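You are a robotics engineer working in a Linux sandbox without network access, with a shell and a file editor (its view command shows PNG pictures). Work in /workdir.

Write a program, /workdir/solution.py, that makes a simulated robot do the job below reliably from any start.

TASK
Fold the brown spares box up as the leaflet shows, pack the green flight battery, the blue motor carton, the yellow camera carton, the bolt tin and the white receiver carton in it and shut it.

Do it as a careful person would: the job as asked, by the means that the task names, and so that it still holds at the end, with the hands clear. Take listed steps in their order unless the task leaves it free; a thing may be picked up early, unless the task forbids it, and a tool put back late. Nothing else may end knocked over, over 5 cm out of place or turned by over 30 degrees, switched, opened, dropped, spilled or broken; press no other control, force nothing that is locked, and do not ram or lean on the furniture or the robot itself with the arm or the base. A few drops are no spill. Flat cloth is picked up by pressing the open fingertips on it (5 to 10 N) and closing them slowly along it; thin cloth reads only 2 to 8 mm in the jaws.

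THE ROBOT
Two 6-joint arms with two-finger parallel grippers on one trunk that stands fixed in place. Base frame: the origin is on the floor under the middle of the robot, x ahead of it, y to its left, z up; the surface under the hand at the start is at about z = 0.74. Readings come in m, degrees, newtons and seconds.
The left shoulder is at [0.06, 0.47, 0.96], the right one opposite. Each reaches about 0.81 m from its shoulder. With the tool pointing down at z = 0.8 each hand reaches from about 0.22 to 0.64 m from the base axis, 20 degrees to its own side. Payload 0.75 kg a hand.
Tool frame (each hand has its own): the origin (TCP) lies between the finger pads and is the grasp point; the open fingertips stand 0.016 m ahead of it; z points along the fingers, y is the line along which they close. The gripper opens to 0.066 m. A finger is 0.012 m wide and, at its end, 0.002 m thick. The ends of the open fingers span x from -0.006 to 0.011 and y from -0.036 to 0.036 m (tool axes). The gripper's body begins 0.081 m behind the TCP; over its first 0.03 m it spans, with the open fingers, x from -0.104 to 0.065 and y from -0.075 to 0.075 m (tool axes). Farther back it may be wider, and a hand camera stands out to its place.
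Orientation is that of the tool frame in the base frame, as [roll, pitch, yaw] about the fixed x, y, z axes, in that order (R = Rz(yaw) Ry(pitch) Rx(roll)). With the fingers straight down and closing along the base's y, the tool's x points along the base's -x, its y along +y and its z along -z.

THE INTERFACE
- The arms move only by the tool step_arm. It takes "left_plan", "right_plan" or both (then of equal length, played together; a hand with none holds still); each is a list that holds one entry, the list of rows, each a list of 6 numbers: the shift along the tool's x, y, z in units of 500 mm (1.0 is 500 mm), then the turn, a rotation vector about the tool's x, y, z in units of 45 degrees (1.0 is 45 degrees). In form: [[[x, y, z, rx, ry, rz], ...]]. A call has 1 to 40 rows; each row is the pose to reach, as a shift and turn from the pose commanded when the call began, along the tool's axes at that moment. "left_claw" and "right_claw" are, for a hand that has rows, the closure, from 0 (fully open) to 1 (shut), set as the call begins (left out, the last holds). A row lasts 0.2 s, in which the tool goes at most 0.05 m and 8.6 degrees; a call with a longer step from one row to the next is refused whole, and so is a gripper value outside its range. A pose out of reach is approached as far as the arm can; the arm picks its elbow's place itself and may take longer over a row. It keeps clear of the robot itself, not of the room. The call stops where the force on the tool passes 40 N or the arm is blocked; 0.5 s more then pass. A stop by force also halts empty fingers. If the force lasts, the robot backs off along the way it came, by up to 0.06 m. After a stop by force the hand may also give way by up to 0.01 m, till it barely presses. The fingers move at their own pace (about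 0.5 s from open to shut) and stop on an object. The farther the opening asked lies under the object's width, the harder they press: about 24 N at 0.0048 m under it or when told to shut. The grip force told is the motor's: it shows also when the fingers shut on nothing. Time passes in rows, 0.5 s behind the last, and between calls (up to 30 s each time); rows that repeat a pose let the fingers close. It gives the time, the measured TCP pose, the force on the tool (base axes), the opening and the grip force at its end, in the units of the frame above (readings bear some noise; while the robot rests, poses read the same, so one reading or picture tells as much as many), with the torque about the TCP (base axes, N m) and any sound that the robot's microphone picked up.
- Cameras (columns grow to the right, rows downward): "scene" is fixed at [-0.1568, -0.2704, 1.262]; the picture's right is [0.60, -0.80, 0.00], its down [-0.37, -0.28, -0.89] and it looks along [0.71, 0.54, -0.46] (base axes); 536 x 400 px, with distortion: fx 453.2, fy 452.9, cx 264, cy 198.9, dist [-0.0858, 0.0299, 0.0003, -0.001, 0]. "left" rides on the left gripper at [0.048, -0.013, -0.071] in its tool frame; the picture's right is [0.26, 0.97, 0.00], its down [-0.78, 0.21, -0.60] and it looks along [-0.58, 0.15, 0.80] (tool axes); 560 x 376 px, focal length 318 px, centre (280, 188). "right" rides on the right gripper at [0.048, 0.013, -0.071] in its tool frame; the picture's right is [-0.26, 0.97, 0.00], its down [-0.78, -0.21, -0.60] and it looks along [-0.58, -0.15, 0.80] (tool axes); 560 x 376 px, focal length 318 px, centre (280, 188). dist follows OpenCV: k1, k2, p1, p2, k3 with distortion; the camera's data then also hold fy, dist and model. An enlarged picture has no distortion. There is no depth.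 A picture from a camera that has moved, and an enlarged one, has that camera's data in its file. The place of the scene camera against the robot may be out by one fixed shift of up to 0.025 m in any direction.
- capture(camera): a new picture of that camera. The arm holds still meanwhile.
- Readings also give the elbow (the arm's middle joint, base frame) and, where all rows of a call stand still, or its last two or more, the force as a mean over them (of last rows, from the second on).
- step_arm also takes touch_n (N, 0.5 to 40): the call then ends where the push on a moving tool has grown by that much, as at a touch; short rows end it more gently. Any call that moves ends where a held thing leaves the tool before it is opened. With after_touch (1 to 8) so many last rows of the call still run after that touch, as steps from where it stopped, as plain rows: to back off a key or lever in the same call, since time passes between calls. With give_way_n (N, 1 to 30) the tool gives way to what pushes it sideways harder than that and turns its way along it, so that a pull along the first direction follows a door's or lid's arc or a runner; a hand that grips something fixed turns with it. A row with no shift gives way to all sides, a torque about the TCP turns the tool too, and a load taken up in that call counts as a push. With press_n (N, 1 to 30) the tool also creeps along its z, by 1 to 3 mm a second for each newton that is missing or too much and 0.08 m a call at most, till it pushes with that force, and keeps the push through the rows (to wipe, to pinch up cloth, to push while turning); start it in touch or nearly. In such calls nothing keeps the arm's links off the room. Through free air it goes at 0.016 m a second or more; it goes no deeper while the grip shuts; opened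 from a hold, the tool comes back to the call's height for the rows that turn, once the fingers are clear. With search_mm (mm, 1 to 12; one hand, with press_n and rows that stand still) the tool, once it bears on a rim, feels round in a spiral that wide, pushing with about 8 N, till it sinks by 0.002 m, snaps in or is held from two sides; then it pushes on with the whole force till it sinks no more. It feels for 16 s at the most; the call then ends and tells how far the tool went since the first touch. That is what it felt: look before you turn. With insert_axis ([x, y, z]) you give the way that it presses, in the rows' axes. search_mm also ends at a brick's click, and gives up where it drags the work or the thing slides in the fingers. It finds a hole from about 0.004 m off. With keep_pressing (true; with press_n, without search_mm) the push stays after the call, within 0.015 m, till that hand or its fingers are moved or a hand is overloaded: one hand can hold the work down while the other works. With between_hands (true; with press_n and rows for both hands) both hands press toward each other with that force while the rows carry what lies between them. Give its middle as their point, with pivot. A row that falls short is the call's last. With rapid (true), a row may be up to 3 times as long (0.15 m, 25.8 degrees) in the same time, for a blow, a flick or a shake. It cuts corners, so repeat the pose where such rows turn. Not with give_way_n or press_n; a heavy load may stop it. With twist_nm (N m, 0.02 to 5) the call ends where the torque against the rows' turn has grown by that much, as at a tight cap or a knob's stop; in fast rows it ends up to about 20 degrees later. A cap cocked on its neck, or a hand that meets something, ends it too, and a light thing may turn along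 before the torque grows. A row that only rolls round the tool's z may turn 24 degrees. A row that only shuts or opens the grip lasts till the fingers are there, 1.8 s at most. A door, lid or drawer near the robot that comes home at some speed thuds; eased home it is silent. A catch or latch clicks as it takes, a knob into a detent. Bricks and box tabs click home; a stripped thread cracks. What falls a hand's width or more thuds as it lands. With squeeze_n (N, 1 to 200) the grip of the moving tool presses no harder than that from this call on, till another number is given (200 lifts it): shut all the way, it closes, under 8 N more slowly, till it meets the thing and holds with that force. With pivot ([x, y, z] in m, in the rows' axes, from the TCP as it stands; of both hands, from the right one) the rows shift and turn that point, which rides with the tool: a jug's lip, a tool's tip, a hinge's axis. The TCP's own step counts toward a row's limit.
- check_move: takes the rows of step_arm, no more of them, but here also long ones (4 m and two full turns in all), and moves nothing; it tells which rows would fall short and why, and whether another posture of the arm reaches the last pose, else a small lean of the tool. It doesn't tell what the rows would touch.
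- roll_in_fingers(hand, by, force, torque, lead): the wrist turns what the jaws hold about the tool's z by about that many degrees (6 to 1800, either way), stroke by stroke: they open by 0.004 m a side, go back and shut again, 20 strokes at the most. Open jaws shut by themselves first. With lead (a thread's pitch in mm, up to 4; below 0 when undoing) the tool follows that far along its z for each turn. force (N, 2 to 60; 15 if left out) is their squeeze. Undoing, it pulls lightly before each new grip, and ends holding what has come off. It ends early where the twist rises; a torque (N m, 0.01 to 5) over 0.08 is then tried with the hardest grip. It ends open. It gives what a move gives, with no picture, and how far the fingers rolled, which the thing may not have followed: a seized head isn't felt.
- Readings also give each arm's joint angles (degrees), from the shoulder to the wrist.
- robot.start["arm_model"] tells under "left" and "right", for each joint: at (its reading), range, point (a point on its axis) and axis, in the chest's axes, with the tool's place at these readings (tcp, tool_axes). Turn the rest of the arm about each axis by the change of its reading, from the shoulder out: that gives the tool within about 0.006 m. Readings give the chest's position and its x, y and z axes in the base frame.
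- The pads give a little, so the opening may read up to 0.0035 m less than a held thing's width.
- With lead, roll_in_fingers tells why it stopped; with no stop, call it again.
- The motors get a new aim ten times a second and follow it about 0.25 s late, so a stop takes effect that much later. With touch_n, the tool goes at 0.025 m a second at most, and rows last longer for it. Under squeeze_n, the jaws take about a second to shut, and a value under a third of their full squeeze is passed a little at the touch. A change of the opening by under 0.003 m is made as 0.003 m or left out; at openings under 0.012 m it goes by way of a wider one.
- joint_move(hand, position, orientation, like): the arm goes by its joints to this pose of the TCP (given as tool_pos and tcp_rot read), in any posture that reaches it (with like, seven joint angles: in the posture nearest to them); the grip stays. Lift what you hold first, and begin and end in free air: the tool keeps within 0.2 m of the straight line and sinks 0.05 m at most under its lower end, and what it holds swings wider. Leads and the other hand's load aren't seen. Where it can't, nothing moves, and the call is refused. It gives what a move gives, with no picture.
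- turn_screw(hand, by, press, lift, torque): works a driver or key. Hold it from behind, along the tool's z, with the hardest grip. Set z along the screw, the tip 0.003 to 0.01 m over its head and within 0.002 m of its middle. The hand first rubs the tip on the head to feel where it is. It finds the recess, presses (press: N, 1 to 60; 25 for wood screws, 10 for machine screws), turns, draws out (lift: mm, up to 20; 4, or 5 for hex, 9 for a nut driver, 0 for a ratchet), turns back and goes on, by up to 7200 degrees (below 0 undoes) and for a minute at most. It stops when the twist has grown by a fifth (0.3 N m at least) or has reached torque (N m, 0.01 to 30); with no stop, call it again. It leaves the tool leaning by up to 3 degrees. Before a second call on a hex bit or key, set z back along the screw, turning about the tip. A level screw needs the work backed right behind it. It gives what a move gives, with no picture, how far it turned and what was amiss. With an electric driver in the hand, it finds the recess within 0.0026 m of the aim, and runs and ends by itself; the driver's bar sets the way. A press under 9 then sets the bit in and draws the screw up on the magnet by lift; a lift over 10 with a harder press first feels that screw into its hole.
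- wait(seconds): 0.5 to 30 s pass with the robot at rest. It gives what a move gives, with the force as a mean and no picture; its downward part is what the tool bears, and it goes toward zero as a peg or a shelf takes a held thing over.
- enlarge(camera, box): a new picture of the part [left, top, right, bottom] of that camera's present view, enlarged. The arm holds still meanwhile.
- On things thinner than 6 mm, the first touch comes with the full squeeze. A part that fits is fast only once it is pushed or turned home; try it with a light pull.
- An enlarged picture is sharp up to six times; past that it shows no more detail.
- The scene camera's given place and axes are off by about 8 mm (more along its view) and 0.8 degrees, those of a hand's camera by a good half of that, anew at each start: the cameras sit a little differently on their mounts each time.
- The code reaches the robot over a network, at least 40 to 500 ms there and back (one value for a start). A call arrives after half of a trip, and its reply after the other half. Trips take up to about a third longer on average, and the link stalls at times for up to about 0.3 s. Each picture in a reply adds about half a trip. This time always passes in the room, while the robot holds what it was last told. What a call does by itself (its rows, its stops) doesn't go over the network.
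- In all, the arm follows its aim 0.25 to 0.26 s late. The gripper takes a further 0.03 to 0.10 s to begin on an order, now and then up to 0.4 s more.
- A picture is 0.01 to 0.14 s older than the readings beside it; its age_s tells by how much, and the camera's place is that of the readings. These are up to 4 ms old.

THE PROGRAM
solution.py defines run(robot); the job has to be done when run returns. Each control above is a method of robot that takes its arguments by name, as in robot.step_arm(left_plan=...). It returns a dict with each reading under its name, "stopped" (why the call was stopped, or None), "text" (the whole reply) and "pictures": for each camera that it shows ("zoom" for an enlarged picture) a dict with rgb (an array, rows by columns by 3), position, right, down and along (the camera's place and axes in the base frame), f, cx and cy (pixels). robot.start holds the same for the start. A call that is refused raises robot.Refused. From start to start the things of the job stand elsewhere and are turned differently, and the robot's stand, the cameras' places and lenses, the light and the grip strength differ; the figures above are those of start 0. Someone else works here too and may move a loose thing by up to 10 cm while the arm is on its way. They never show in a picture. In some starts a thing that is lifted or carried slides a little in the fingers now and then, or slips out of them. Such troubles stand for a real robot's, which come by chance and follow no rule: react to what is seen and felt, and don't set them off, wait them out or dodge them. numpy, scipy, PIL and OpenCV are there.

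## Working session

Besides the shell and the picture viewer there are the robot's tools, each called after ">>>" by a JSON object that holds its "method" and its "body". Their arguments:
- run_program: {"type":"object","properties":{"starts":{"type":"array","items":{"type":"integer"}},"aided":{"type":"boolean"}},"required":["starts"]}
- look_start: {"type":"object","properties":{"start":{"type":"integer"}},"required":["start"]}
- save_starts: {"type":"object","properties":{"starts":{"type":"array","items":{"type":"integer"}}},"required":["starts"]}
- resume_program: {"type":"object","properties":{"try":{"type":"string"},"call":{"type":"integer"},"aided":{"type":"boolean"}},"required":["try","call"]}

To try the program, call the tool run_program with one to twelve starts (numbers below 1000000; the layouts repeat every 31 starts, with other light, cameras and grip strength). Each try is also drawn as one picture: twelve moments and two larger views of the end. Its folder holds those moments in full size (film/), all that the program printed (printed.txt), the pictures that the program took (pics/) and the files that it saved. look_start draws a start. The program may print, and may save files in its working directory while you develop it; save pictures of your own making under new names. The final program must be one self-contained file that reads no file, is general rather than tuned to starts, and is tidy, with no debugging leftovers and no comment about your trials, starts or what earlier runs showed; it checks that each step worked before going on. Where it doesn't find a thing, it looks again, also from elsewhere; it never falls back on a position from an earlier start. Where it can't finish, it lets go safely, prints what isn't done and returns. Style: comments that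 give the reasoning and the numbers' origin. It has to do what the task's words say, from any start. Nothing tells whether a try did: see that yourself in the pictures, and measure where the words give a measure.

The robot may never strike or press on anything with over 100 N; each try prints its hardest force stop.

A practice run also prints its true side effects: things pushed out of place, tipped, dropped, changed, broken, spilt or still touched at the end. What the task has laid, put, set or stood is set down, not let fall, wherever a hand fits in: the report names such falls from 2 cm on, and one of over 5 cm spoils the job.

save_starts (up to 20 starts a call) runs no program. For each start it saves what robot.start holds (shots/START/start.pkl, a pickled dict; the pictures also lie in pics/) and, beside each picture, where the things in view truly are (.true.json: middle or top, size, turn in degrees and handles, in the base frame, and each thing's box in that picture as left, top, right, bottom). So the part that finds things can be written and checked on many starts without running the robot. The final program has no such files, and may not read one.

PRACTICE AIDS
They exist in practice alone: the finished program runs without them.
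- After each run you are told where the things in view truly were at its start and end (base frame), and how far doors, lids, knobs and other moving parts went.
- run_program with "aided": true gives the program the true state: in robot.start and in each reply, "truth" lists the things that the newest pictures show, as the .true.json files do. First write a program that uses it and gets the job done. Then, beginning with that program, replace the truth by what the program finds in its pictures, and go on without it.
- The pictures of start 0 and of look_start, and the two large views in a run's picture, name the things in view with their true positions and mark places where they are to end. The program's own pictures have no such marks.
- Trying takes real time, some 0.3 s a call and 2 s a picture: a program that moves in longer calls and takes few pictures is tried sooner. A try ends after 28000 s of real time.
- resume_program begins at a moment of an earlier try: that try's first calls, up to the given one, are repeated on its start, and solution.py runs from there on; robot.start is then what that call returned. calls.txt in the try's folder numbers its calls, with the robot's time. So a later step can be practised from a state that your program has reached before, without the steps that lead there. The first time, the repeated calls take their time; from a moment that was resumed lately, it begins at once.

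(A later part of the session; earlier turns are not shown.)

```bash
cd /workdir; cat src/arm.py src/box.py
```

```text
from kin import *
from lens import *
# ---------------------------------------------------------------- the arms

class Trouble(Exception):
    """A step did not work."""


class Stopped(Trouble):
    """The robot ended a move by itself."""


class Slipped(Stopped):
    """What the fingers held has left them."""


# The fingers as the scene camera shows them (tool axes, m): each ends in an edge 10 mm wide and
# 1.3 mm thick, 16 mm ahead of the TCP. From there back the inner face falls away by 0.095, the
# outer face by 0.43, and the two narrow sides by 0.2 (+x) and 0.35 (-x).
TIP = np.array([3.6, 0, 16]) * MM
OPEN = 66 * MM


def finger(k, width=OPEN):
    """The middle of the inner edge of the fingertip on the side k (+1 or -1) of the tool's y."""
    return TIP + [0, k * width / 2, 0]


@lru_cache
def hand_points(width):
    """Points on the hand's skin (tool axes), about 7 mm apart on the fingers, which come first."""
    points = []
    for k in (-1, 1):
        for d in range(0, 85, 7):
            inner, outer = width / MM / 2 + 0.095 * d, width / MM / 2 + min(1.3 + 0.43 * d, 30)
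            xs = np.linspace(max(-1.4 - 0.35 * d, -28), 8.6 + 0.2 * d, 2 + d // 14)
            points += [(x, k * y, 16 - d) for x in xs for y in (inner, outer)]
    # the jaws' rail, the camera, its bracket on the other side, and the wrist
    for xs, half, z in (((-22, 22), 77, -74), ((48, 65), 35, -62), ((-104, -80, -55), 25, -94), ((-35, 35), 35, -170)):
        points += [(x, y, z - dz) for x in xs for y in np.linspace(-half, half, 7) for dz in (0, 30)]
    return np.array(points) * MM


def claw_for(width):
    return float(np.clip(1 - width / OPEN, 0, 1))


def tool(point, at, along, across):
    """Tool pose with its own 'point' at 'at', the fingers along 'along', y near 'across'."""
    z = unit(along)
    y = unit(across - z * np.dot(across, z))
    R = np.c_[np.cross(y, z), y, z]
    return pose(R, at - R @ point)


class Arm:
    """One arm, driven by where its fingers truly are.

    A joint comes to rest short of its command by its friction and its sag, both measured from
    commands and readings in free air, so every row is sent that much farther. The errors
    of its build are found anew at each start (see calibrate)."""

    FRICTION = np.radians([0.13, 1.0, 0.36, 0.08, 0.16, 0.15])
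    SAG = np.radians([0, 2.88, 1.45, 2.4, 2.0, 0])  # per metre of level lever
    STIFFNESS = np.array([170, 195, 300, 75, 135, 10.0])  # N m per radian
    press, press_at = 0.0, TIP  # newtons with which this point of the tool bears down
    drag = np.zeros(3)  # how hard it pulls along the table meanwhile, as a share of that
    pinning = False  # it holds the blank down while the other hand works
    lost = False  # after a stop the commanded pose is known to some millimetres only

    def __init__(self, side, start):
        self.side = side
        self.chain = Chain(side, start)
        self.read(start)
        self.told_mount = inv(self.reading) @ camera_pose(start["pictures"][side])
        self.correct(np.zeros(20))
        self.command = self.reading
        self.aim = self.q         # joint angles last aimed at
        self.slack = np.zeros(6)  # where each joint stands in its friction band, -1 to 1
        self.drift = np.zeros(3)  # what the command has to lie beside the model's

    def correct(self, errors):
        """Take these errors into account: of the joints' zeros (6), of the camera's seat (6), of the
        fingers' seat (3), and of the arm's seat on the trunk (5: its turn is the first joint's zero)."""
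        self.zero = errors[:6]
        self.mount = pose(p=errors[6:9]) @ self.told_mount @ nudge(np.r_[0, 0, 0, errors[9:12]])
        self.seat = pose(p=errors[12:15])
        self.stand = pose(p=self.chain.shoulder) @ nudge(np.r_[errors[15:], 0]) @ pose(p=-self.chain.shoulder)

    def read(self, reply):
        R = Rot.from_euler("xyz", reply[self.side + "_tcp_rot"], degrees=True).as_matrix()
        self.reading = pose(R, reply[self.side + "_tool_pos"])
        coarse = np.radians(np.delete(reply[self.side + "_joint angles"], 2))
        fine = self.chain.inverse(self.reading, coarse)
        self.q = fine if fine is not None and np.abs(fine - coarse).max() < 0.03 else coarse
        self.width = reply[self.side + "_gripper_width"]
        self.force = np.array(reply[self.side + "_ft_force"])

    def true(self, q):
        return self.stand @ self.chain.forward(q + self.zero) @ self.seat

    @property
    def now(self):
        return self.true(self.q)

    @property
    def goal(self):
        return self.true(self.aim)

    def solve(self, T, near=None):
        q = self.chain.inverse(inv(self.stand) @ T @ inv(self.seat), near)
        return None if q is None else q - self.zero

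    def margin(self, q):
        """How many degrees q keeps from the joints' ends, a straight elbow (11.3) and the
        wrist's singular posture; below 0 it should not be used."""
        if q is None:
            return -180.0
        low, high = self.chain.limits.T
        return np.degrees(min((q - low).min() - 0.07, (high - q).min() - 0.07, q[2] - 0.40, q[4] - 0.14))

    def sag(self, q):
        T, axes, points = self.chain.links(q)
        loads = np.array([points[3]] * 3 + [T[:3, 3]] * 3)
        return self.SAG * (np.cross(loads - points, Z) * axes).sum(1)

    def lean(self, q):
        """How far each joint is to be sent beyond q for the hand to bear down."""
        T, axes, points = self.chain.links(q)
        force = self.press * (self.drag - Z)
        return np.cross(axes, apply(T, self.press_at) - points) @ force / self.STIFFNESS

    def lead(self, q, slack):
        """How far each joint is to be sent ahead for its friction. The shoulder's grows with the
        arm's weight on it; where the hand bears down, the table carries much of that."""
        wrist = self.chain.links(q)[2][3] - self.chain.shoulder
        lead = self.FRICTION * slack
        lead[1] *= (0.33 + 1.8 * np.hypot(*wrist[:2])) * (1 - min(self.press / 17, 1) * (0.7 if slack[1] < 0 else 0.2))
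        return lead

    def rows(self, path, loaded):
        """Commands for a path of joint angles. Under load the reading lags on purpose, so the
        path goes on from the last aim; in free air it goes on from the reading."""
        last, slack, out = self.aim if loaded else self.q, self.slack, []
        for q in path:
            slack = np.clip(slack + (q - last) / np.radians(0.1), -1, 1)
            sent = q + self.sag(q) + self.lean(q) + self.lead(q, slack)
            T = self.chain.forward(np.clip(sent, *(self.chain.limits.T + [[0.015], [-0.015]])))
            out.append((shifted(T, self.drift), q, slack))
            last = q
        return out


class Rig:
    """The robot with both its arms."""

    ROW, TURN = 0.048, 8.3  # the most that a row may go, m and degrees

    def __init__(self, robot):
        self.robot = robot
        self.left, self.right = self.arms = [Arm(s, robot.start) for s in ("left", "right")]
        self.text = ""

    def other(self, arm):
        return self.left if arm is self.right else self.right

    def call(self, name, **args):
        try:
            reply = getattr(self.robot, name)(**args)
        except self.robot.Refused as refusal:
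            raise Trouble(f"the robot refused a move: {refusal}") from None
        if "left_tool_pos" in reply:
            for arm in self.arms:
                arm.read(reply)
            self.text += reply["text"]
        return reply

    def jump(self, arm, q):
        """Go by the joints, in free air. It also makes the commanded pose known exactly."""
        T = arm.chain.forward(q + arm.sag(q))
        self.call("joint_move", hand=arm.side, position=T[:3, 3].tolist(),
                  orientation=Rot.from_matrix(T[:3, :3]).as_euler("xyz", degrees=True).tolist(),
                  like=np.insert(np.degrees(q), 2, 0).tolist())
        arm.command, arm.aim, arm.drift, arm.lost = T, q, np.zeros(3), False
        arm.slack = np.clip((q - arm.q) / arm.FRICTION, -1, 1)

    def play(self, paths, width=None, loaded=False, rest=1, **options):
        """Send {arm: joint angles for each row}."""
        n = max(len(p) for p in paths.values()) + rest
        plans = {a: a.rows(list(p) + [p[-1]] * (n - len(p)), loaded) for a, p in paths.items()}
        steps = {a: [] for a in plans}
        for i in range(n):  # split the rows that the friction's lead has made too long
            before = {a: plans[a][i - 1][0] if i else a.command for a in plans}
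            parts = max(int(max(np.divide(gap(before[a], plans[a][i][0]), (self.ROW, self.TURN)))) + 1
                        for a in plans)
            for a in plans:
                T, q, slack = plans[a][i]
                steps[a] += [(blend(before[a], T, (k + 1) / parts), q, slack) for k in range(parts)]
        for a, w in (width or {}).items():
            options[a.side + "_claw"] = claw_for(w)
        for first in range(0, len(next(iter(steps.values()))), 40):
            args = dict(options)
            for a in steps:
                moves = [inv(a.command) @ s[0] for s in steps[a][first:first + 40]]
                args[a.side + "_plan"] = [[np.r_[D[:3, 3] / 0.5, np.degrees(rotvec(D[:3, :3])) / 45].tolist()
                                           for D in moves]]
            reply = self.call("step_arm", **args)
            stopped = reply["stopped"] or ("out of reach" in reply["text"] and "a pose was out of reach")
            if stopped:  # both hands' commands are now their measured poses
                for a in self.arms:
                    a.command, a.aim = a.chain.forward(a.q + a.sag(a.q)), a.q
                    a.slack, a.lost = np.zeros(6), True
                for a in self.arms:
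                    if a.pinning and a not in paths:
                        self.play({a: [a.aim]}, loaded=True, rest=0)
                    else:
                        a.press, a.pinning = 0.0, False
                raise (Slipped if "left the tool" in stopped else Stopped)(stopped)
            for a in steps:
                a.command, a.aim, a.slack = steps[a][first:first + 40][-1]

    def trace(self, arm, poses, step=0.01, about=TIP):
        """Joint angles along straight lines through the poses, 'step' m (or 300 degrees
        for each metre of it) a row."""
        T, q, path = arm.goal, arm.aim, []
        for goal in poses:
            d = np.linalg.norm(apply(goal, about) - apply(T, about))
            n = int(max(d / step, gap(T, goal)[1] / min(7.0, 500 * step))) + 1
            for k in range(n):
                q = arm.solve(blend(T, goal, (k + 1) / n, about), q)
                if q is None:
                    raise Trouble(f"the {arm.side} hand does not reach {goal[:3, 3].round(3)}")
                path.append(q)
            T = goal
        return path

    def move(self, arm, *poses, step=0.01, about=TIP, width=None, **options):
        return self.play({arm: self.trace(arm, poses, step, about)},
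                         None if width is None else {arm: width}, **options)

    def swing(self, arm, *stations, width=None):
        """A free move through these joint angles, straight in the joints, 33 mm a row at the most."""
        fine = np.vstack([np.linspace(a, b, 9)[:-1] for a, b in zip((arm.aim,) + stations, stations)] + [stations[-1]])
        poses = [arm.true(q) for q in fine]
        rows = np.cumsum([0] + [max(np.divide(gap(a, b), (0.033, 7.2))) + 1e-6 for a, b in zip(poses, poses[1:])])
        marks = np.linspace(0, rows[-1], int(rows[-1]) + 2)[1:]
        self.play({arm: np.array([np.interp(marks, rows, joint) for joint in fine.T]).T}, None if width is None else {arm: width})
        if gap(arm.now, arm.goal)[0] > 0.012:
            self.jump(arm, arm.aim)
        if gap(arm.now, arm.goal)[0] > 0.025:
            arm.aim, arm.lost = arm.q, True
            raise Trouble(f"the {arm.side} hand did not get where it was sent")

    def settle(self, arm, within=1 * MM, about=TIP, tries=4):
        """In free air, bring the reading to the aim; returns what is left."""
        for i in range(tries + 1):
            off = apply(arm.goal, about) - apply(arm.now, about)
            if np.linalg.norm(off) < within or i == tries:
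                return off
            arm.drift = np.clip(arm.drift + 0.6 * off, -0.02, 0.02)
            self.play({arm: [arm.aim]})

    def grip(self, arm, width, rows=3, **options):
        return self.play({arm: [arm.aim] * rows}, {arm: width}, loaded=True, rest=0, **options)

    def look(self, arm=None):
        """A picture of a hand's camera, with the joint angles at which it was taken, or of the
        scene camera. "open" is 0 where the hand's own fingers may be."""
        name = arm.side if arm else "scene"
        shot = dict(self.call("capture", camera=name)["pictures"][name])
        shot["pose"], shot["open"] = camera_pose(shot), np.ones(shot["rgb"].shape[:2], np.uint8)
        if arm:
            q = arm.chain.inverse(shot["pose"] @ inv(arm.told_mount), arm.q)
            shot["q"] = arm.q if q is None else q
            shot["pose"] = arm.true(shot["q"]) @ arm.mount
            points = hand_points(OPEN)
            fingers = [apply(arm.true(shot["q"]), points[(k * points[:, 1] > 0) & (points[:, 2] > -0.06)]) for k in (-1, 1)]
            shot["open"] -= cv2.dilate(painted(shot, fingers), np.ones((13, 13)))
        return shot


def camera_pose(shot):
    U, _, V = np.linalg.svd(np.c_[shot["right"], shot["down"], shot["along"]])
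    return pose(U @ V, shot["position"])
from see import *
# ---------------------------------------------------------------- the box

def mirrored(half):
    return list(half) + [(-x, y) for x, y in half[::-1]]


def panel_table():
    """name: (parent, a point of the crease, the way the flat panel leaves it, outline), in mm on
    the flat blank, from a rectified picture of it. The origin is the middle of the floor, on the
    table; y runs toward the lid."""
    table = {
        "floor": (None, (0, 0), (0, 1), mirrored([(96.5, -91.5), (96.5, 91.5)])),
        "front wall": ("floor", (0, -91.5), (0, -1), mirrored([(98.3, -142.6), (98.3, -91.5)])),
        "wall top": ("front wall", (0, -142.6), (0, -1), mirrored([(94.3, -148.9), (94.3, -142.6)])),
        "inner wall": ("wall top", (0, -148.9), (0, -1),
                       mirrored([(36, -200), (38, -203), (69, -203), (71, -200), (90.8, -200), (94, -148.9)])),
        "back wall": ("floor", (0, 91.5), (0, 1), mirrored([(96.5, 91.5), (96.5, 142.5)])),
        "lid": ("back wall", (0, 142.5), (0, 1), mirrored([(92.7, 142.5), (92.7, 315.5)])),
        "lid flap": ("lid", (0, 315.5), (0, 1), mirrored([(87, 315.5), (76, 359.6)])),
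    }
    ear = [(100.3, 88), (146, 88), (146, 128), (136.5, 148), (100.3, 148)]
    wing = [(92, 149.6), (101, 151.3), (109.5, 157), (118, 167.5), (127, 182), (135, 197.5), (135, 293), (92, 309.6)]
    for name, s in (("right", 1), ("left", -1)):
        def placed(outline, t=1):
            return [(s * x, t * y) for x, y in outline][::s * t]
        table[name + " side"] = ("floor", (s * 96.5, 0), (s, 0), placed([(96.5, -89.2), (148, -89.2), (148, 89.2), (96.5, 89.2)]))
        table[name + " front ear"] = (name + " side", (s * 123, -88), (0, -1), placed(ear, -1))
        table[name + " back ear"] = (name + " side", (s * 123, 88), (0, 1), placed(ear))
        table[name + " lid wing"] = ("lid", (s * 92, 245), (s, 0), placed(wing))
    return table


class Panel:
    def __init__(self, parent, point, outward, outline):
        self.parent, self.outline = parent, np.array(outline) * MM
        x = np.r_[outward, 0.0]
        # The crease's frame: x leaves it along the flat panel, z is up. Card bends at its middle.
        self.crease = pose(np.c_[x, np.cross(Z, x), Z], np.r_[np.array(point) * MM, CARD / 2])
        self.uncrease = inv(self.crease)
        self.rim, self.along = rim_points(self.outline)
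        skin = np.vstack([np.pad(self.outline, ((0, 0), (0, 1))), self.rim[::4]])
        self.skin = np.vstack([skin, skin + Z * CARD])

    def folded(self, angle):
        return self.crease @ pose(spin(1, -np.radians(angle))) @ self.uncrease


PANELS = {name: Panel(*row) for name, row in panel_table().items()}


class Box:
    """Where the box is and how far each crease is bent."""

    def __init__(self, place, angles=None):
        self.place = place
        self.angle = dict.fromkeys(PANELS, 0.0) | (angles or {})
        self.frames = {"floor": place}

    def bent(self, angles):
        return Box(self.place, self.angle | angles)

    def frame(self, name):
        """Takes points of the flat blank to where they are on this panel."""
        if name not in self.frames:
            self.frames[name] = self.frame(PANELS[name].parent) @ PANELS[name].folded(self.angle[name])
        return self.frames[name]

    def crease(self, name):
        return self.frame(PANELS[name].parent) @ PANELS[name].crease

    def slabs(self):
        """For each panel, points all round it."""
        return [apply(self.frame(name), panel.skin) for name, panel in PANELS.items()]
```

```bash
cd /workdir; cat src/bench.py; cat exp/dev.py; cat exp/x91.py; cat exp/full.py
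```

```text
from goods import *
# ---------------------------------------------------------------- the work place

PARK = np.radians([5, 0, 75, 0, 95, 0])  # hand high beside the work, clear of the other arm
TRUNK = Block(pose(), (0.36, 1.2, 0.93))  # the robot keeps its hands out of this (from check_move)


def ease(arm, poses):
    """The least margin of the joints over the poses; more than 20 degrees is of no use."""
    q, least = None, 20.0
    for T in poses:
        q = arm.solve(T, q)
        if q is None:
            return -180.0
        least = min(least, arm.margin(q))
    return least


def viewpoint(arm, eye, target, right):
    """The tool pose that puts the hand's camera at 'eye', with 'target' a little above the middle
    of its picture, where the fingers hide the least."""
    z = unit(target - eye)
    x = unit(right - z * np.dot(right, z))
    return pose(np.c_[x, np.cross(z, x), z] @ spin(0, np.radians(-8)), eye) @ inv(arm.mount)


class Bench:
    """What is known of the table, the box and the goods, and the free moves among them."""

    def __init__(self, rig):
        self.rig, self.ground = rig, Ground(0.74)
        self.box, self.goods = None, {}
        self.vacated = []  # places on the board from which goods were taken
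        self.relayed = []  # the goods that the right hand has carried, once for each time
        self.doubted = None  # the thing that seemed to be gone when the hand last came for it

    def blocks(self, arm, but=None, alone=False):
        """The goods and the robot itself; 'alone', without the other hand, which can make room."""
        other = self.rig.other(arm).goal
        hand = [Block(other @ pose(p=(-0.02, 0, -0.2)), (0.17, 0.15, 0.14)), Block(other @ pose(p=(0, 0, -0.06)), (0.05, 0.1, 0.076))]
        return [TRUNK] + [t for name, t in self.goods.items() if name != but] + ([] if alone else hand)

    def panels(self):
        spans = {name: (p.outline.min(0), p.outline.max(0)) for name, p in PANELS.items()}
        return [Block(self.box.frame(name) @ pose(p=np.r_[(low + high) / 2, 0]), np.r_[high - low, CARD])
                for name, (low, high) in spans.items()]

    def room(self, poses, blocks, width=OPEN, spared=0.0):
        """How far the hand, but for the last 'spared' m of its fingers, keeps from all things at each
        pose. What is only known as a patch on the table is taken as 6.5 cm high, and as 30 cm at
        the back, where the leaflet stands."""
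        skin = hand_points(width)
        skin = skin[skin[:, 2] <= TIP[2] - spared]
        points = np.array([apply(T, skin) for T in poses])
        height = points[..., 2] - self.ground.height
        apart = np.maximum(self.ground.at(self.ground.to_tall, points), height - np.where(points[..., 0] > 0.66, 0.3, 0.065))
        over = height + 0.8 * np.maximum(skin[:, 2] + 0.01, 0)  # the tips may touch the table
        return np.min([apart, over] + [b.distance(points) for b in blocks], axis=(0, 2))

    def best(self, arm, options, what, width=OPEN):
        """Of the options (cost, poses, way) for work on the box, the way that leaves the joints
        the most margin and the hand 8 mm of room."""
        blocks, panels, top, way = self.blocks(arm), self.panels(), -np.inf, None
        for score, poses, this in sorted(((ease(arm, p) - cost, p, w) for cost, p, w in options), key=lambda o: -o[0]):
            if score <= top:
                break
            room = min(self.room(poses, blocks, width).min(), self.room(poses, panels, width, 0.075).min())
            score -= max(8 - room / MM, 0)
            if score > top:
                top, way = score, this
        if top < -25:
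            raise Trouble(f"the {arm.side} hand finds no way to {what}")
        return way, top

    def travel(self, arm, goal, width=None, carried=None):
        """A free move to a pose or to joint angles. It is straight in the joints but for the
        shoulder, which lifts the hand over what is in the way."""
        rig, blocks = self.rig, self.blocks(arm, carried) + self.panels()
        if arm.lost:
            rig.jump(arm, arm.q)
        start, end = arm.aim, arm.solve(goal) if np.ndim(goal) == 2 else goal
        if end is None:
            raise Trouble(f"the {arm.side} hand does not reach {goal[:3, 3].round(3)}")
        t = np.linspace(0, 1, 19)
        ways = []
        for lift in np.radians(range(0, 41, 5)):
            path = start + np.outer(t, end - start) - np.outer(np.minimum(6 * np.minimum(t, 1 - t), 1) * lift, np.eye(6)[1])
            rooms = self.room([arm.true(q) for q in path], blocks)
            wanted = np.minimum(0.05 if carried else 0.035, np.minimum(rooms[0] + 0.05 * t, rooms[-1] + 0.05 * (1 - t)) - 0.003)
            ways.append((min((rooms - wanted).min(), 0) - lift * MM, path))
            if np.all(rooms > wanted):
                break
        rig.swing(arm, *max(ways, key=lambda way: way[0])[1][[3, 15, 18]], width=width)

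    def is_low(self, arm):
        """True if the hand may be touching something; the open lid stands 23 cm high."""
        return arm.now[2, 3] < self.ground.height + 0.25

    def withdraw(self, arm):
        """Let go where the hand is, and leave: first back along the fingers, then up."""
        arm.press, arm.pinning, arm.aim = 0.0, False, arm.q
        back = arm.now @ pose(p=-Z * 0.02)
        self.rig.move(arm, shifted(arm.now, Z * 3 * MM), width=min(arm.width + 0.014, OPEN), squeeze_n=200)
        for rise in (0.07, 0.04, 0.01):
            if ease(arm, [back, shifted(back, Z * rise)]) > -4:
                self.rig.move(arm, back, shifted(back, Z * rise), step=0.015)
                break

    def until(self, done, step, what, tries=3):
        """Repeat a step until the check says that it has worked."""
        for _ in range(tries):
            try:
                step()
            except Trouble as trouble:
                print(f"{what}: {trouble}")
                for arm in self.rig.arms:
                    if not arm.pinning and self.is_low(arm):
                        self.withdraw(arm)
            if done():
                return
        raise Trouble(f"could not {what}")

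    def view(self, arm, target, slant=(0, 0, 0), distance=0.24):
        """A picture of this point, from above or, as 'slant' has it, from one side."""
        options = []
        for aside in [np.zeros(3)] + [rot(Z, a) @ X * r for a in range(0, 360, 45) for r in (0.25, 0.55, 0.9)]:
            for roll in range(0, 360, 30):
                T = viewpoint(arm, target + distance * unit(Z + slant + aside), target, rot(Z, roll) @ X)
                q = arm.solve(T)
                if arm.margin(q) > 3 and q[4] > 0.4:
                    options.append((np.linalg.norm((q - arm.aim) * [2, 2, 1, 1, 1, 0.7]) + 5 * np.linalg.norm(aside), T))
        blocks = self.blocks(arm) + self.panels()
        for _, T in sorted(options, key=lambda option: option[0]):
            if self.room([T], blocks)[0] > 0.025:
                self.travel(arm, T, OPEN)
                return self.rig.look(arm)
        raise Trouble(f"the {arm.side} hand finds no view of {target.round(2)}")

    def track(self, point=(0, 0, 0), loose=None, slant=(0, 0, 0), spread=(0.22, 0.22, 0), or_else=()):
        """Look at this point of the box (mm, its axes) from two sides and bring its model up to date;
        'or_else' are other angles that it may have. Where the pictures do not bear the model out,
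        look again from farther off and other sides."""
        arm, loose = self.rig.left, loose or {}

        def rating(fit):
            """Shut, the box is almost square; a large turn has to be borne out well."""
            return fit[0] - gap(fit[1].place, self.box.place)[1] / 600

        for turn, distance in ((0, 0.32), (90, 0.4), (0, 0.32), (45, 0.4), (90, 0.32), (135, 0.4), (45, 0.32)):
            target = apply(self.box.place, np.array(point) * MM)
            slants = [self.box.place[:3, :3] @ (slant + k * rot(Z, turn) @ spread) for k in (-1, 1)]
            slants.sort(key=lambda s: -np.dot(s, arm.now[:3, 3] - target))
            shots = [self.view(arm, target, s, distance) for s in slants]
            states = [self.box.bent(angles) for angles in ({}, *or_else)]
            fits = [refit(state, shots, loose) for state in states]
            if loose and max(fits, key=rating)[0] < 0.95:  # an edge that moves along the line of sight misleads the search
                fits.append(refit(self.box, shots, loose, search=False))
            share, box = max(fits, key=rating)
            if share < 0.85:  # it may have been pushed or moved
                guesses = [Box(shifted(self.box.place, rot(Z, a) @ X * 0.02), (box if or_else else self.box).angle) for a in range(0, 360, 90)]
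                guesses += [Box(self.ground.find(state, shots, 0.14, 72)[0], state.angle) for state in states]
                share, box = max([(share + 0.03, box)] + [refit(guess, shots, loose) for guess in guesses], key=rating)
            if share > 0.65:
                jump, self.box = gap(box.place, self.box.place)[0], box
                if distance < 0.35 and jump < 0.05:
                    return self.box.angle
        raise Trouble("the box is not to be seen as expected")

    def nearer(self, point):
        """The arm that looks after this part of the table; the other one makes room."""
        arm = self.rig.right if point[1] < 0.03 else self.rig.left
        self.make_room(arm, point)
        return arm

    def make_room(self, arm, point):
        other = self.rig.other(arm)
        if abs(other.now[1, 3] - point[1]) < 0.3:
            self.travel(other, PARK)

    def alike(self, name):
        """The other things of the same paint, which might run into this one in a picture."""
        return [thing for other, thing in self.goods.items() if other != name and GOODS[other][1] == GOODS[name][1]]

    def sight(self, arm, names, point):
        """Look down at this point. If one of these things lies there, on any of its faces, note how and
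        return its name. Glare can pale a paint, so a fit that leaves doubt gets a second look, from aside."""
        fits = []
        for slant in ((0, 0, 0), (-0.25, 0.2 if arm is self.rig.left else -0.2, 0)):
            shot = self.view(arm, np.r_[point[:2], self.ground.height + 0.025], slant, 0.2)
            self.ground.add(shot, self.box)
            for doubt, order in ((0, [0, 1, 2]), (0.12, [0, 2, 1]), (0.12, [1, 2, 0])):
                for name in names:
                    size = np.array(GOODS[name][0])[order] * MM
                    share, thing = spot(without(shot, self.alike(name)), name, size, self.ground.height, point, 0.05)
                    fits.append((share - doubt, name, thing))
                share, name, thing = max(fits, key=lambda fit: fit[0])
                if share > 0.86:
                    break
            if not 0.45 < share < 0.86:
                break
        if share < 0.72:
            return None
        self.goods[name] = thing
        return name

    def scan(self, station, missing):
        """One wide picture; what looks like one of the missing things from afar gets a close look."""
        arm = self.nearer(station)
        shot = self.view(arm, np.r_[station, self.ground.height], distance=0.3)
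        self.ground.add(shot, self.box)
        passed = [thing for name, thing in self.goods.items() if name not in missing]
        for name in missing * 2:
            if name in missing:
                size = np.array(GOODS[name][0]) * MM
                share, place = match(without(shot, passed), name, size, self.ground.height, station, 0.16, 3 * MM, np.radians(range(0, 180, 15)))
                if share > 0.35:
                    found = place[0, 3] < 0.67 and self.sight(arm, [n for n in missing if GOODS[n][1] == GOODS[name][1]], place[:3, 3])
                    passed.append(self.goods[found] if found else Block(place, size + 0.01))
                    if found:
                        missing.remove(found)

    def seek(self, names):
        """Search the table for these goods, outward from where they were last seen, or else from the others."""
        def places(names):
            return [self.goods[name].place[:2, 3] for name in names if name in self.goods]

        missing = list(names)
        stations = places(missing) + [np.array([x, y]) for x in (0.37, 0.48, 0.59) for y in np.arange(-0.42, 0.55, 0.12)]
        while missing and stations:
            likely = np.mean(places(missing) or places(GOODS) or [(0.45, -0.2)], axis=0)
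            stations.sort(key=lambda station: -np.linalg.norm(station - likely))
            try:
                self.scan(stations.pop(), missing)
            except Trouble as trouble:
                print(f"look for the {missing[0]}: {trouble}")
        if missing:
            raise Trouble(f"the {' and the '.join(missing)} could not be found")
from main import *
import os, pickle, sys, time, traceback
np.set_printoptions(precision=1,suppress=True,linewidth=200)
LOG=open('log.txt','w'); DET=open('detail.txt','w')
_print=print
def say(*a): _print(*a,file=LOG,flush=True); det(*a)
def det(*a): _print(*a,file=DET,flush=True)
KNOWN={}; CUR={}
class Spy:
    def __init__(s,robot,n=0): s.r=robot; s.n=n; s.start=robot.start; s.Refused=robot.Refused; s.t=0; s.note(robot.start); CUR['spy']=s
    def note(s,r):
        s.last=r; s.t=r.get('time',s.t)
        if r.get('truth'): s.truth={t['name'].replace('brown spares box','').strip():t for t in r['truth']}; KNOWN.update(s.truth)
    def __getattr__(s,name):
        def f(**k):
            s.n+=1; r=getattr(s.r,name)(**k); s.note(r)
            if r.get('stopped'): (det if 'left the tool' in r['stopped'] else say)('   STOP',s.n,r['stopped'][:90])
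            for l in r['text'].split('\n'):
                if any(w in l for w in ('sound','click','thud','heard','short','slid')): say('   TXT',s.n,l[:160])
            if name=='step_arm' and 'bench' in CUR and 'corr' in CUR and CUR['bench'].box is not None: step_note(s,r,k)
            return r
        return f
def angles(T=None): return ' '.join(f"{short(n)}={t['now']:.0f}" for n,t in sorted((T or CUR['spy'].truth).items()) if 'now' in t and abs(t['now'])>1.5)
def step_note(s,r,k):
    b=CUR['bench']; side='left' if 'left_plan' in k else 'right'; a=getattr(b.rig,side); a.read(r); B=CUR['corr']@true_place(); t=KNOWN['']
    T=inv(B)@a.now
    if T[2,3]<CUR.get("high",.12): det(f"    {s.n} {s.t:.0f}s {side[0]} {sys._getframe(4).f_code.co_name}<{sys._getframe(5).f_code.co_name} tips {apply(T,finger(1,a.width))*1000} {apply(T,finger(-1,a.width))*1000} w={a.width*1000:.1f} g={r[side+'_grip_force']:.0f} F={(B[:3,:3].T@a.force).round()} | {angles()} @{t['centre'][0]*1000:.0f},{t['centre'][1]*1000:.0f},{t['centre'][2]*1000-740:.0f},{t['yaw']:.0f}")
def checkpoint(name,bench):
    spy=bench.rig.robot; bench.rig.robot=None
    import __main__
    for c in (Bench,Rig,Arm,Chain,Ground,Box,Block): c.__module__='__main__'; setattr(__main__,c.__name__,c)
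    pickle.dump(dict(n=spy.n,bench=bench,known=KNOWN,corr=CUR.get('corr')),open(f'ck_{name}.pkl','wb')); bench.rig.robot=spy; say(f'CK {name} {spy.n} {spy.t:.0f}s')
def restore(robot,path):
    import __main__
    for c in (Bench,Rig,Arm,Chain,Ground,Box,Block): setattr(__main__,c.__name__,c)
    Arm.stand=np.eye(4); Bench.relayed=[]; Bench.doubted=None; d=pickle.load(open(path,'rb')); KNOWN.update(d['known']); CUR['corr']=d['corr']; CUR['bench']=b=d['bench']; b.box=Box(b.box.place,b.box.angle); b.rig.robot=Spy(robot,d['n']); b.rig.robot.truth=KNOWN; return b
def true_place(): b=KNOWN['']; return on_table(*b['centre'][:2],np.radians(b['yaw']),0.74)
def snap(rig,name,P,w=70):
    c=CUR.get('scene') or rig.look(); CUR['scene']=c; u=pixels(c,apply(inv(camera_pose(c)),P)); H,W=400,536
    x=int(np.clip(u[0]-w,0,W-2*w)); y=int(np.clip(u[1]-w*.75,0,H-1.5*w))
    z=rig.call('enlarge',camera='scene',box=[x,y,x+2*w,y+int(1.5*w)])['pictures']['zoom']
    cv2.imwrite(f's_{rig.robot.n:03d}_{name}.png',z['rgb'][:,:,::-1])
def short(n): return ''.join(w[0] for w in n.split()).upper()
def save_map(bench,name='map.png'):
    g=bench.ground; im=np.zeros(g.SHAPE+(3,),np.uint8); im[...,1]=np.clip(g.to_things*2500,0,200)*(g.to_things>0)+50*(g.to_things>0); im[...,2]=200*(g.to_tall<0); im[...,0]=255*g.board
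    for s in bench.box.slabs():
        c=np.int32((s[:,1::-1]-g.LOW[::-1])/g.CELL); cv2.polylines(im,[cv2.convexHull(c)],True,(255,255,255))
    cv2.imwrite(name,im[::-1,::-1])
def wrap(owner,name,after):
    f=owner[name] if isinstance(owner,dict) else getattr(owner,name)
    def g(*a,**k):
        r=f(*a,**k); after(r,*a,**k); return r
    owner.__setitem__(name,g) if isinstance(owner,dict) else setattr(owner,name,g)
def _refit(r,box,shots,loose,**k):
    share,b=r; s=CUR['spy']; D=inv(CUR['corr']@true_place())@b.place
    f=f'rf_{s.n:04d}.pkl'
    if not os.path.exists(f): pickle.dump(dict(shots=[dict(cam={k:shot[k] for k in ('f','cx','cy')},png=cv2.imencode('.png',shot['rgb'][:,:,::-1])[1].tobytes(),pose=shot['pose'],open=np.packbits(shot['open'])) for shot in shots],place=box.place,angle=box.angle,loose=loose,true=CUR['corr']@true_place(),ang={n:t['now'] for n,t in KNOWN.items() if 'now' in t}),open(f,'wb'))
    CUR.setdefault('shares',[]).append(share)
def _track(r,bench,point=None,loose=None,*a,**k):
    b=bench.box; s=CUR['spy']; D=inv(CUR['corr']@true_place())@b.place; share=CUR.pop('shares'); loose=loose or {}
    say(f"  {s.n} {s.t:.0f}s fit {max(share[-6:]):.2f}{'*%d'%len(share) if len(share)>1 else ''} e {D[0,3]*1000:.0f},{D[1,3]*1000:.0f},{np.degrees(heading_of(D)):.1f} @{b.place[0,3]*1000:.0f},{b.place[1,3]*1000:.0f},{np.degrees(heading_of(b.place))%360:.0f}",*[f"{short(n)} {b.angle[n]:.0f}/{KNOWN.get(n,{}).get('now',-99):.0f}"+('' if n in s.truth else '?') for n in loose])
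def _spot(r,shot,name,*a):
    share,b=r; t=KNOWN.get(name); s=CUR['spy']; e=''
    if b is not None and t and 'corr' in CUR: e=f"e {(b.place[:3,3]-apply(CUR['corr'],[*t['centre'][:2],t['foot_top_z'][0]]))*1000} {(np.degrees(heading_of(b.place))-t['yaw']+45)%90-45:.0f} @{np.multiply(t['centre'],1000).round()}"
    (say if share>.5 else det)(f"  {s.n} {s.t:.0f}s spot {name.split()[0]} {share:.2f} {e}")
def _calibrate(r,*a): CUR['corr']=r[0]@inv(true_place()); say('cal',round(r[1],2),(r[0]-true_place())[:3,3]*1000)
def hook():
    G=globals(); wrap(G,'refit',_refit); wrap(G,'spot',_spot); wrap(Bench,'track',_track); wrap(G,'calibrate',_calibrate)
    wrap(Bench,'best',lambda r,b,arm,o,what,*a: (say if r[1]<3 else det)('  best',what,round(r[1]),*((r[0].flip,r[0].lean,r[0].along) if isinstance(r[0],Stance) else ())))
    G['print']=lambda *a,**k: _print(*a,**k) if k else say('  PRINT',*[str(x)[:110] for x in a])
    def _carry(r,bench,name):
        t=KNOWN[name]; p=apply(inv(true_place()),t['centre'])*1000; say(f"  {CUR['spy'].n} {CUR['spy'].t:.0f}s carried {name.split()[1]} {r} in box {p.round()} yaw {(t['yaw']-KNOWN['']['yaw']+45)%90-45:.0f}")
    wrap(G,'carry',_carry)
    wrap(G,'match',lambda r,shot,name,size,foot,around,*a: sys._getframe(2).f_code.co_name=='pick_up' and say(f"   hover {r[0]:.2f} {(r[1][:2,3]-around[:2])*1000}"))
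    wrap(Bench,'withdraw',lambda r,b,arm: say('  WITHDRAW',arm.side,repr(sys.exc_info()[1])))
def stepwise(rig):
    """every pose of a move in a call of its own"""
    f=Rig.move
    def g(self,arm,*poses,**k):
        for i,T in enumerate(poses): f(self,arm,T,**(k if i==len(poses)-1 else k|{'rest':0}))
    Rig.move=g; CUR['high']=.4
def begin(robot):
    hook(); CUR['bench']=b=Bench(Rig(Spy(robot))); return b
def guarded(f):
    def run(robot):
        try: f(robot)
        except Exception: say('FAILED',traceback.format_exc()[-700:])
    return run
def resume(robot,*paths):
    """the checkpoint among these whose arms stand where the robot's do"""
    import __main__,glob
    for c in (Bench,Rig,Arm,Chain,Ground,Box,Block): setattr(__main__,c.__name__,c)
    def far(p):
        d=pickle.load(open(p,'rb')); return sum(np.linalg.norm(a.reading[:3,3]-robot.start[a.side+'_tool_pos']) for a in d['bench'].rig.arms)
    p=min((f for q in paths for f in glob.glob('/workdir/runs/'+q)),key=far); say('resume',p[14:],round(far(p)*1000,1)); b=restore(robot,p); hook(); return b
from dev import *
@guarded
def run(robot):
    b=resume(robot,'090_start20/ck_rf374.pkl')
    wrap(globals(),'roll_over',lambda r,b: say('rolled',r,angles()))
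    try: lock_front(b)
    except Trouble as t: say('GAVE UP',t)
    unpin(b); checkpoint('3',b)
    name="right lid wing"
    slide(b, "front wall", 0.42, [(-60, -140), (60, -140), (-155, 245), (155, 245), (0, 385)], name)
    crease(b,name)
    say(angles())
from dev import *
def play_steps(bench,first=0,last=99):
    G=globals(); f=G['close_lid']
    def g(bench):
        say('goods',*[apply(inv(true_place()),KNOWN[n]['centre'])[:2]*1000 for n in GOODS]); checkpoint('l%d'%bench.rig.robot.n,bench); CUR['high']=.4; f(bench); say(angles())
    G['close_lid']=g
    def soft(bench,f=G['soften_back']): checkpoint('sb',bench); f(bench)
    G['soften_back']=soft
    wrap(G,'roll_over',lambda r,b: say('rolled',r,angles()))
    for nm in ('raise_front','lock_front'):
        def h(bench,f=G[nm],nm=nm): checkpoint(nm[:1]+'f%d'%bench.rig.robot.n,bench); f(bench)
        G[nm]=h
    try:
        for i,(what,step) in list(enumerate(STEPS))[first:last]:
            step(bench); say(angles()); checkpoint(str(i+1),bench)
            if i==0: save_map(bench)
        say('DONE')
    except Trouble as t: say('GAVE UP',t)
    leave(bench); bench.rig.call('wait',seconds=10); bench.box and snap(bench.rig,'end',bench.box.place[:3,3]+[0,0,.04]); say(angles())
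@guarded
def run(robot): play_steps(begin(robot))
```

```bash
cd /workdir; cat dt; cat lg; ls runs/093_start18/*.pkl | grep -v rf_ | xargs -n1 basename | tr '\n' ' '; grep -n "close_lid" runs/093_start18/detail.txt | head -32 | cut -c1-230
```

```text
#!/bin/bash
# dt run start [pattern]
grep -E "${3:-.}" /workdir/runs/$1_start$2/detail.txt | sed 's/  */ /g; s/\[ /[/g; s/ \]/]/g; s/move<//; s/tips //; s/stopped in //; s/the force on the tool passed its limit at//; s/(the readings.*//' | cut -c1-${W:-170}
#!/bin/bash
# lg run start [from] [to]
sed 's/np.float64//g; s/  */ /g; s/stopped in //; s/the force on the tool passed its limit at//; s/(the readings.*//' /workdir/runs/$1_start$2/log.txt | cut -c1-${W:-150} | sed -n "${3:-1},${4:-\$}p"
ck_1.pkl ck_2.pkl ck_3.pkl ck_4.pkl ck_5.pkl ck_6.pkl ck_l854.pkl ck_l883.pkl ck_l892.pkl ck_l905.pkl ck_l918.pkl ck_l931.pkl ck_lf350.pkl ck_rf350.pkl ck_sb.pkl 
```

```bash
cd /workdir
for s in 18 6; do echo == $s; W=200 ./dt 093 $s "close_lid" | head -34 | sed 's/ l go<close_lid//; s/FW=.*LF/LF/; s/LFE.*@/@/; s/LS=.*@/@/' ; done
```

```text
== 18
== 6
 885 1710s l close_lid [-1.6 -120. 176.6] [-2.2 -54.2 172.9] w=65.9 g=0 F=[0. 0. -7.] | LF=87 RFE=90 WT=83 @423,404,1,177
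```

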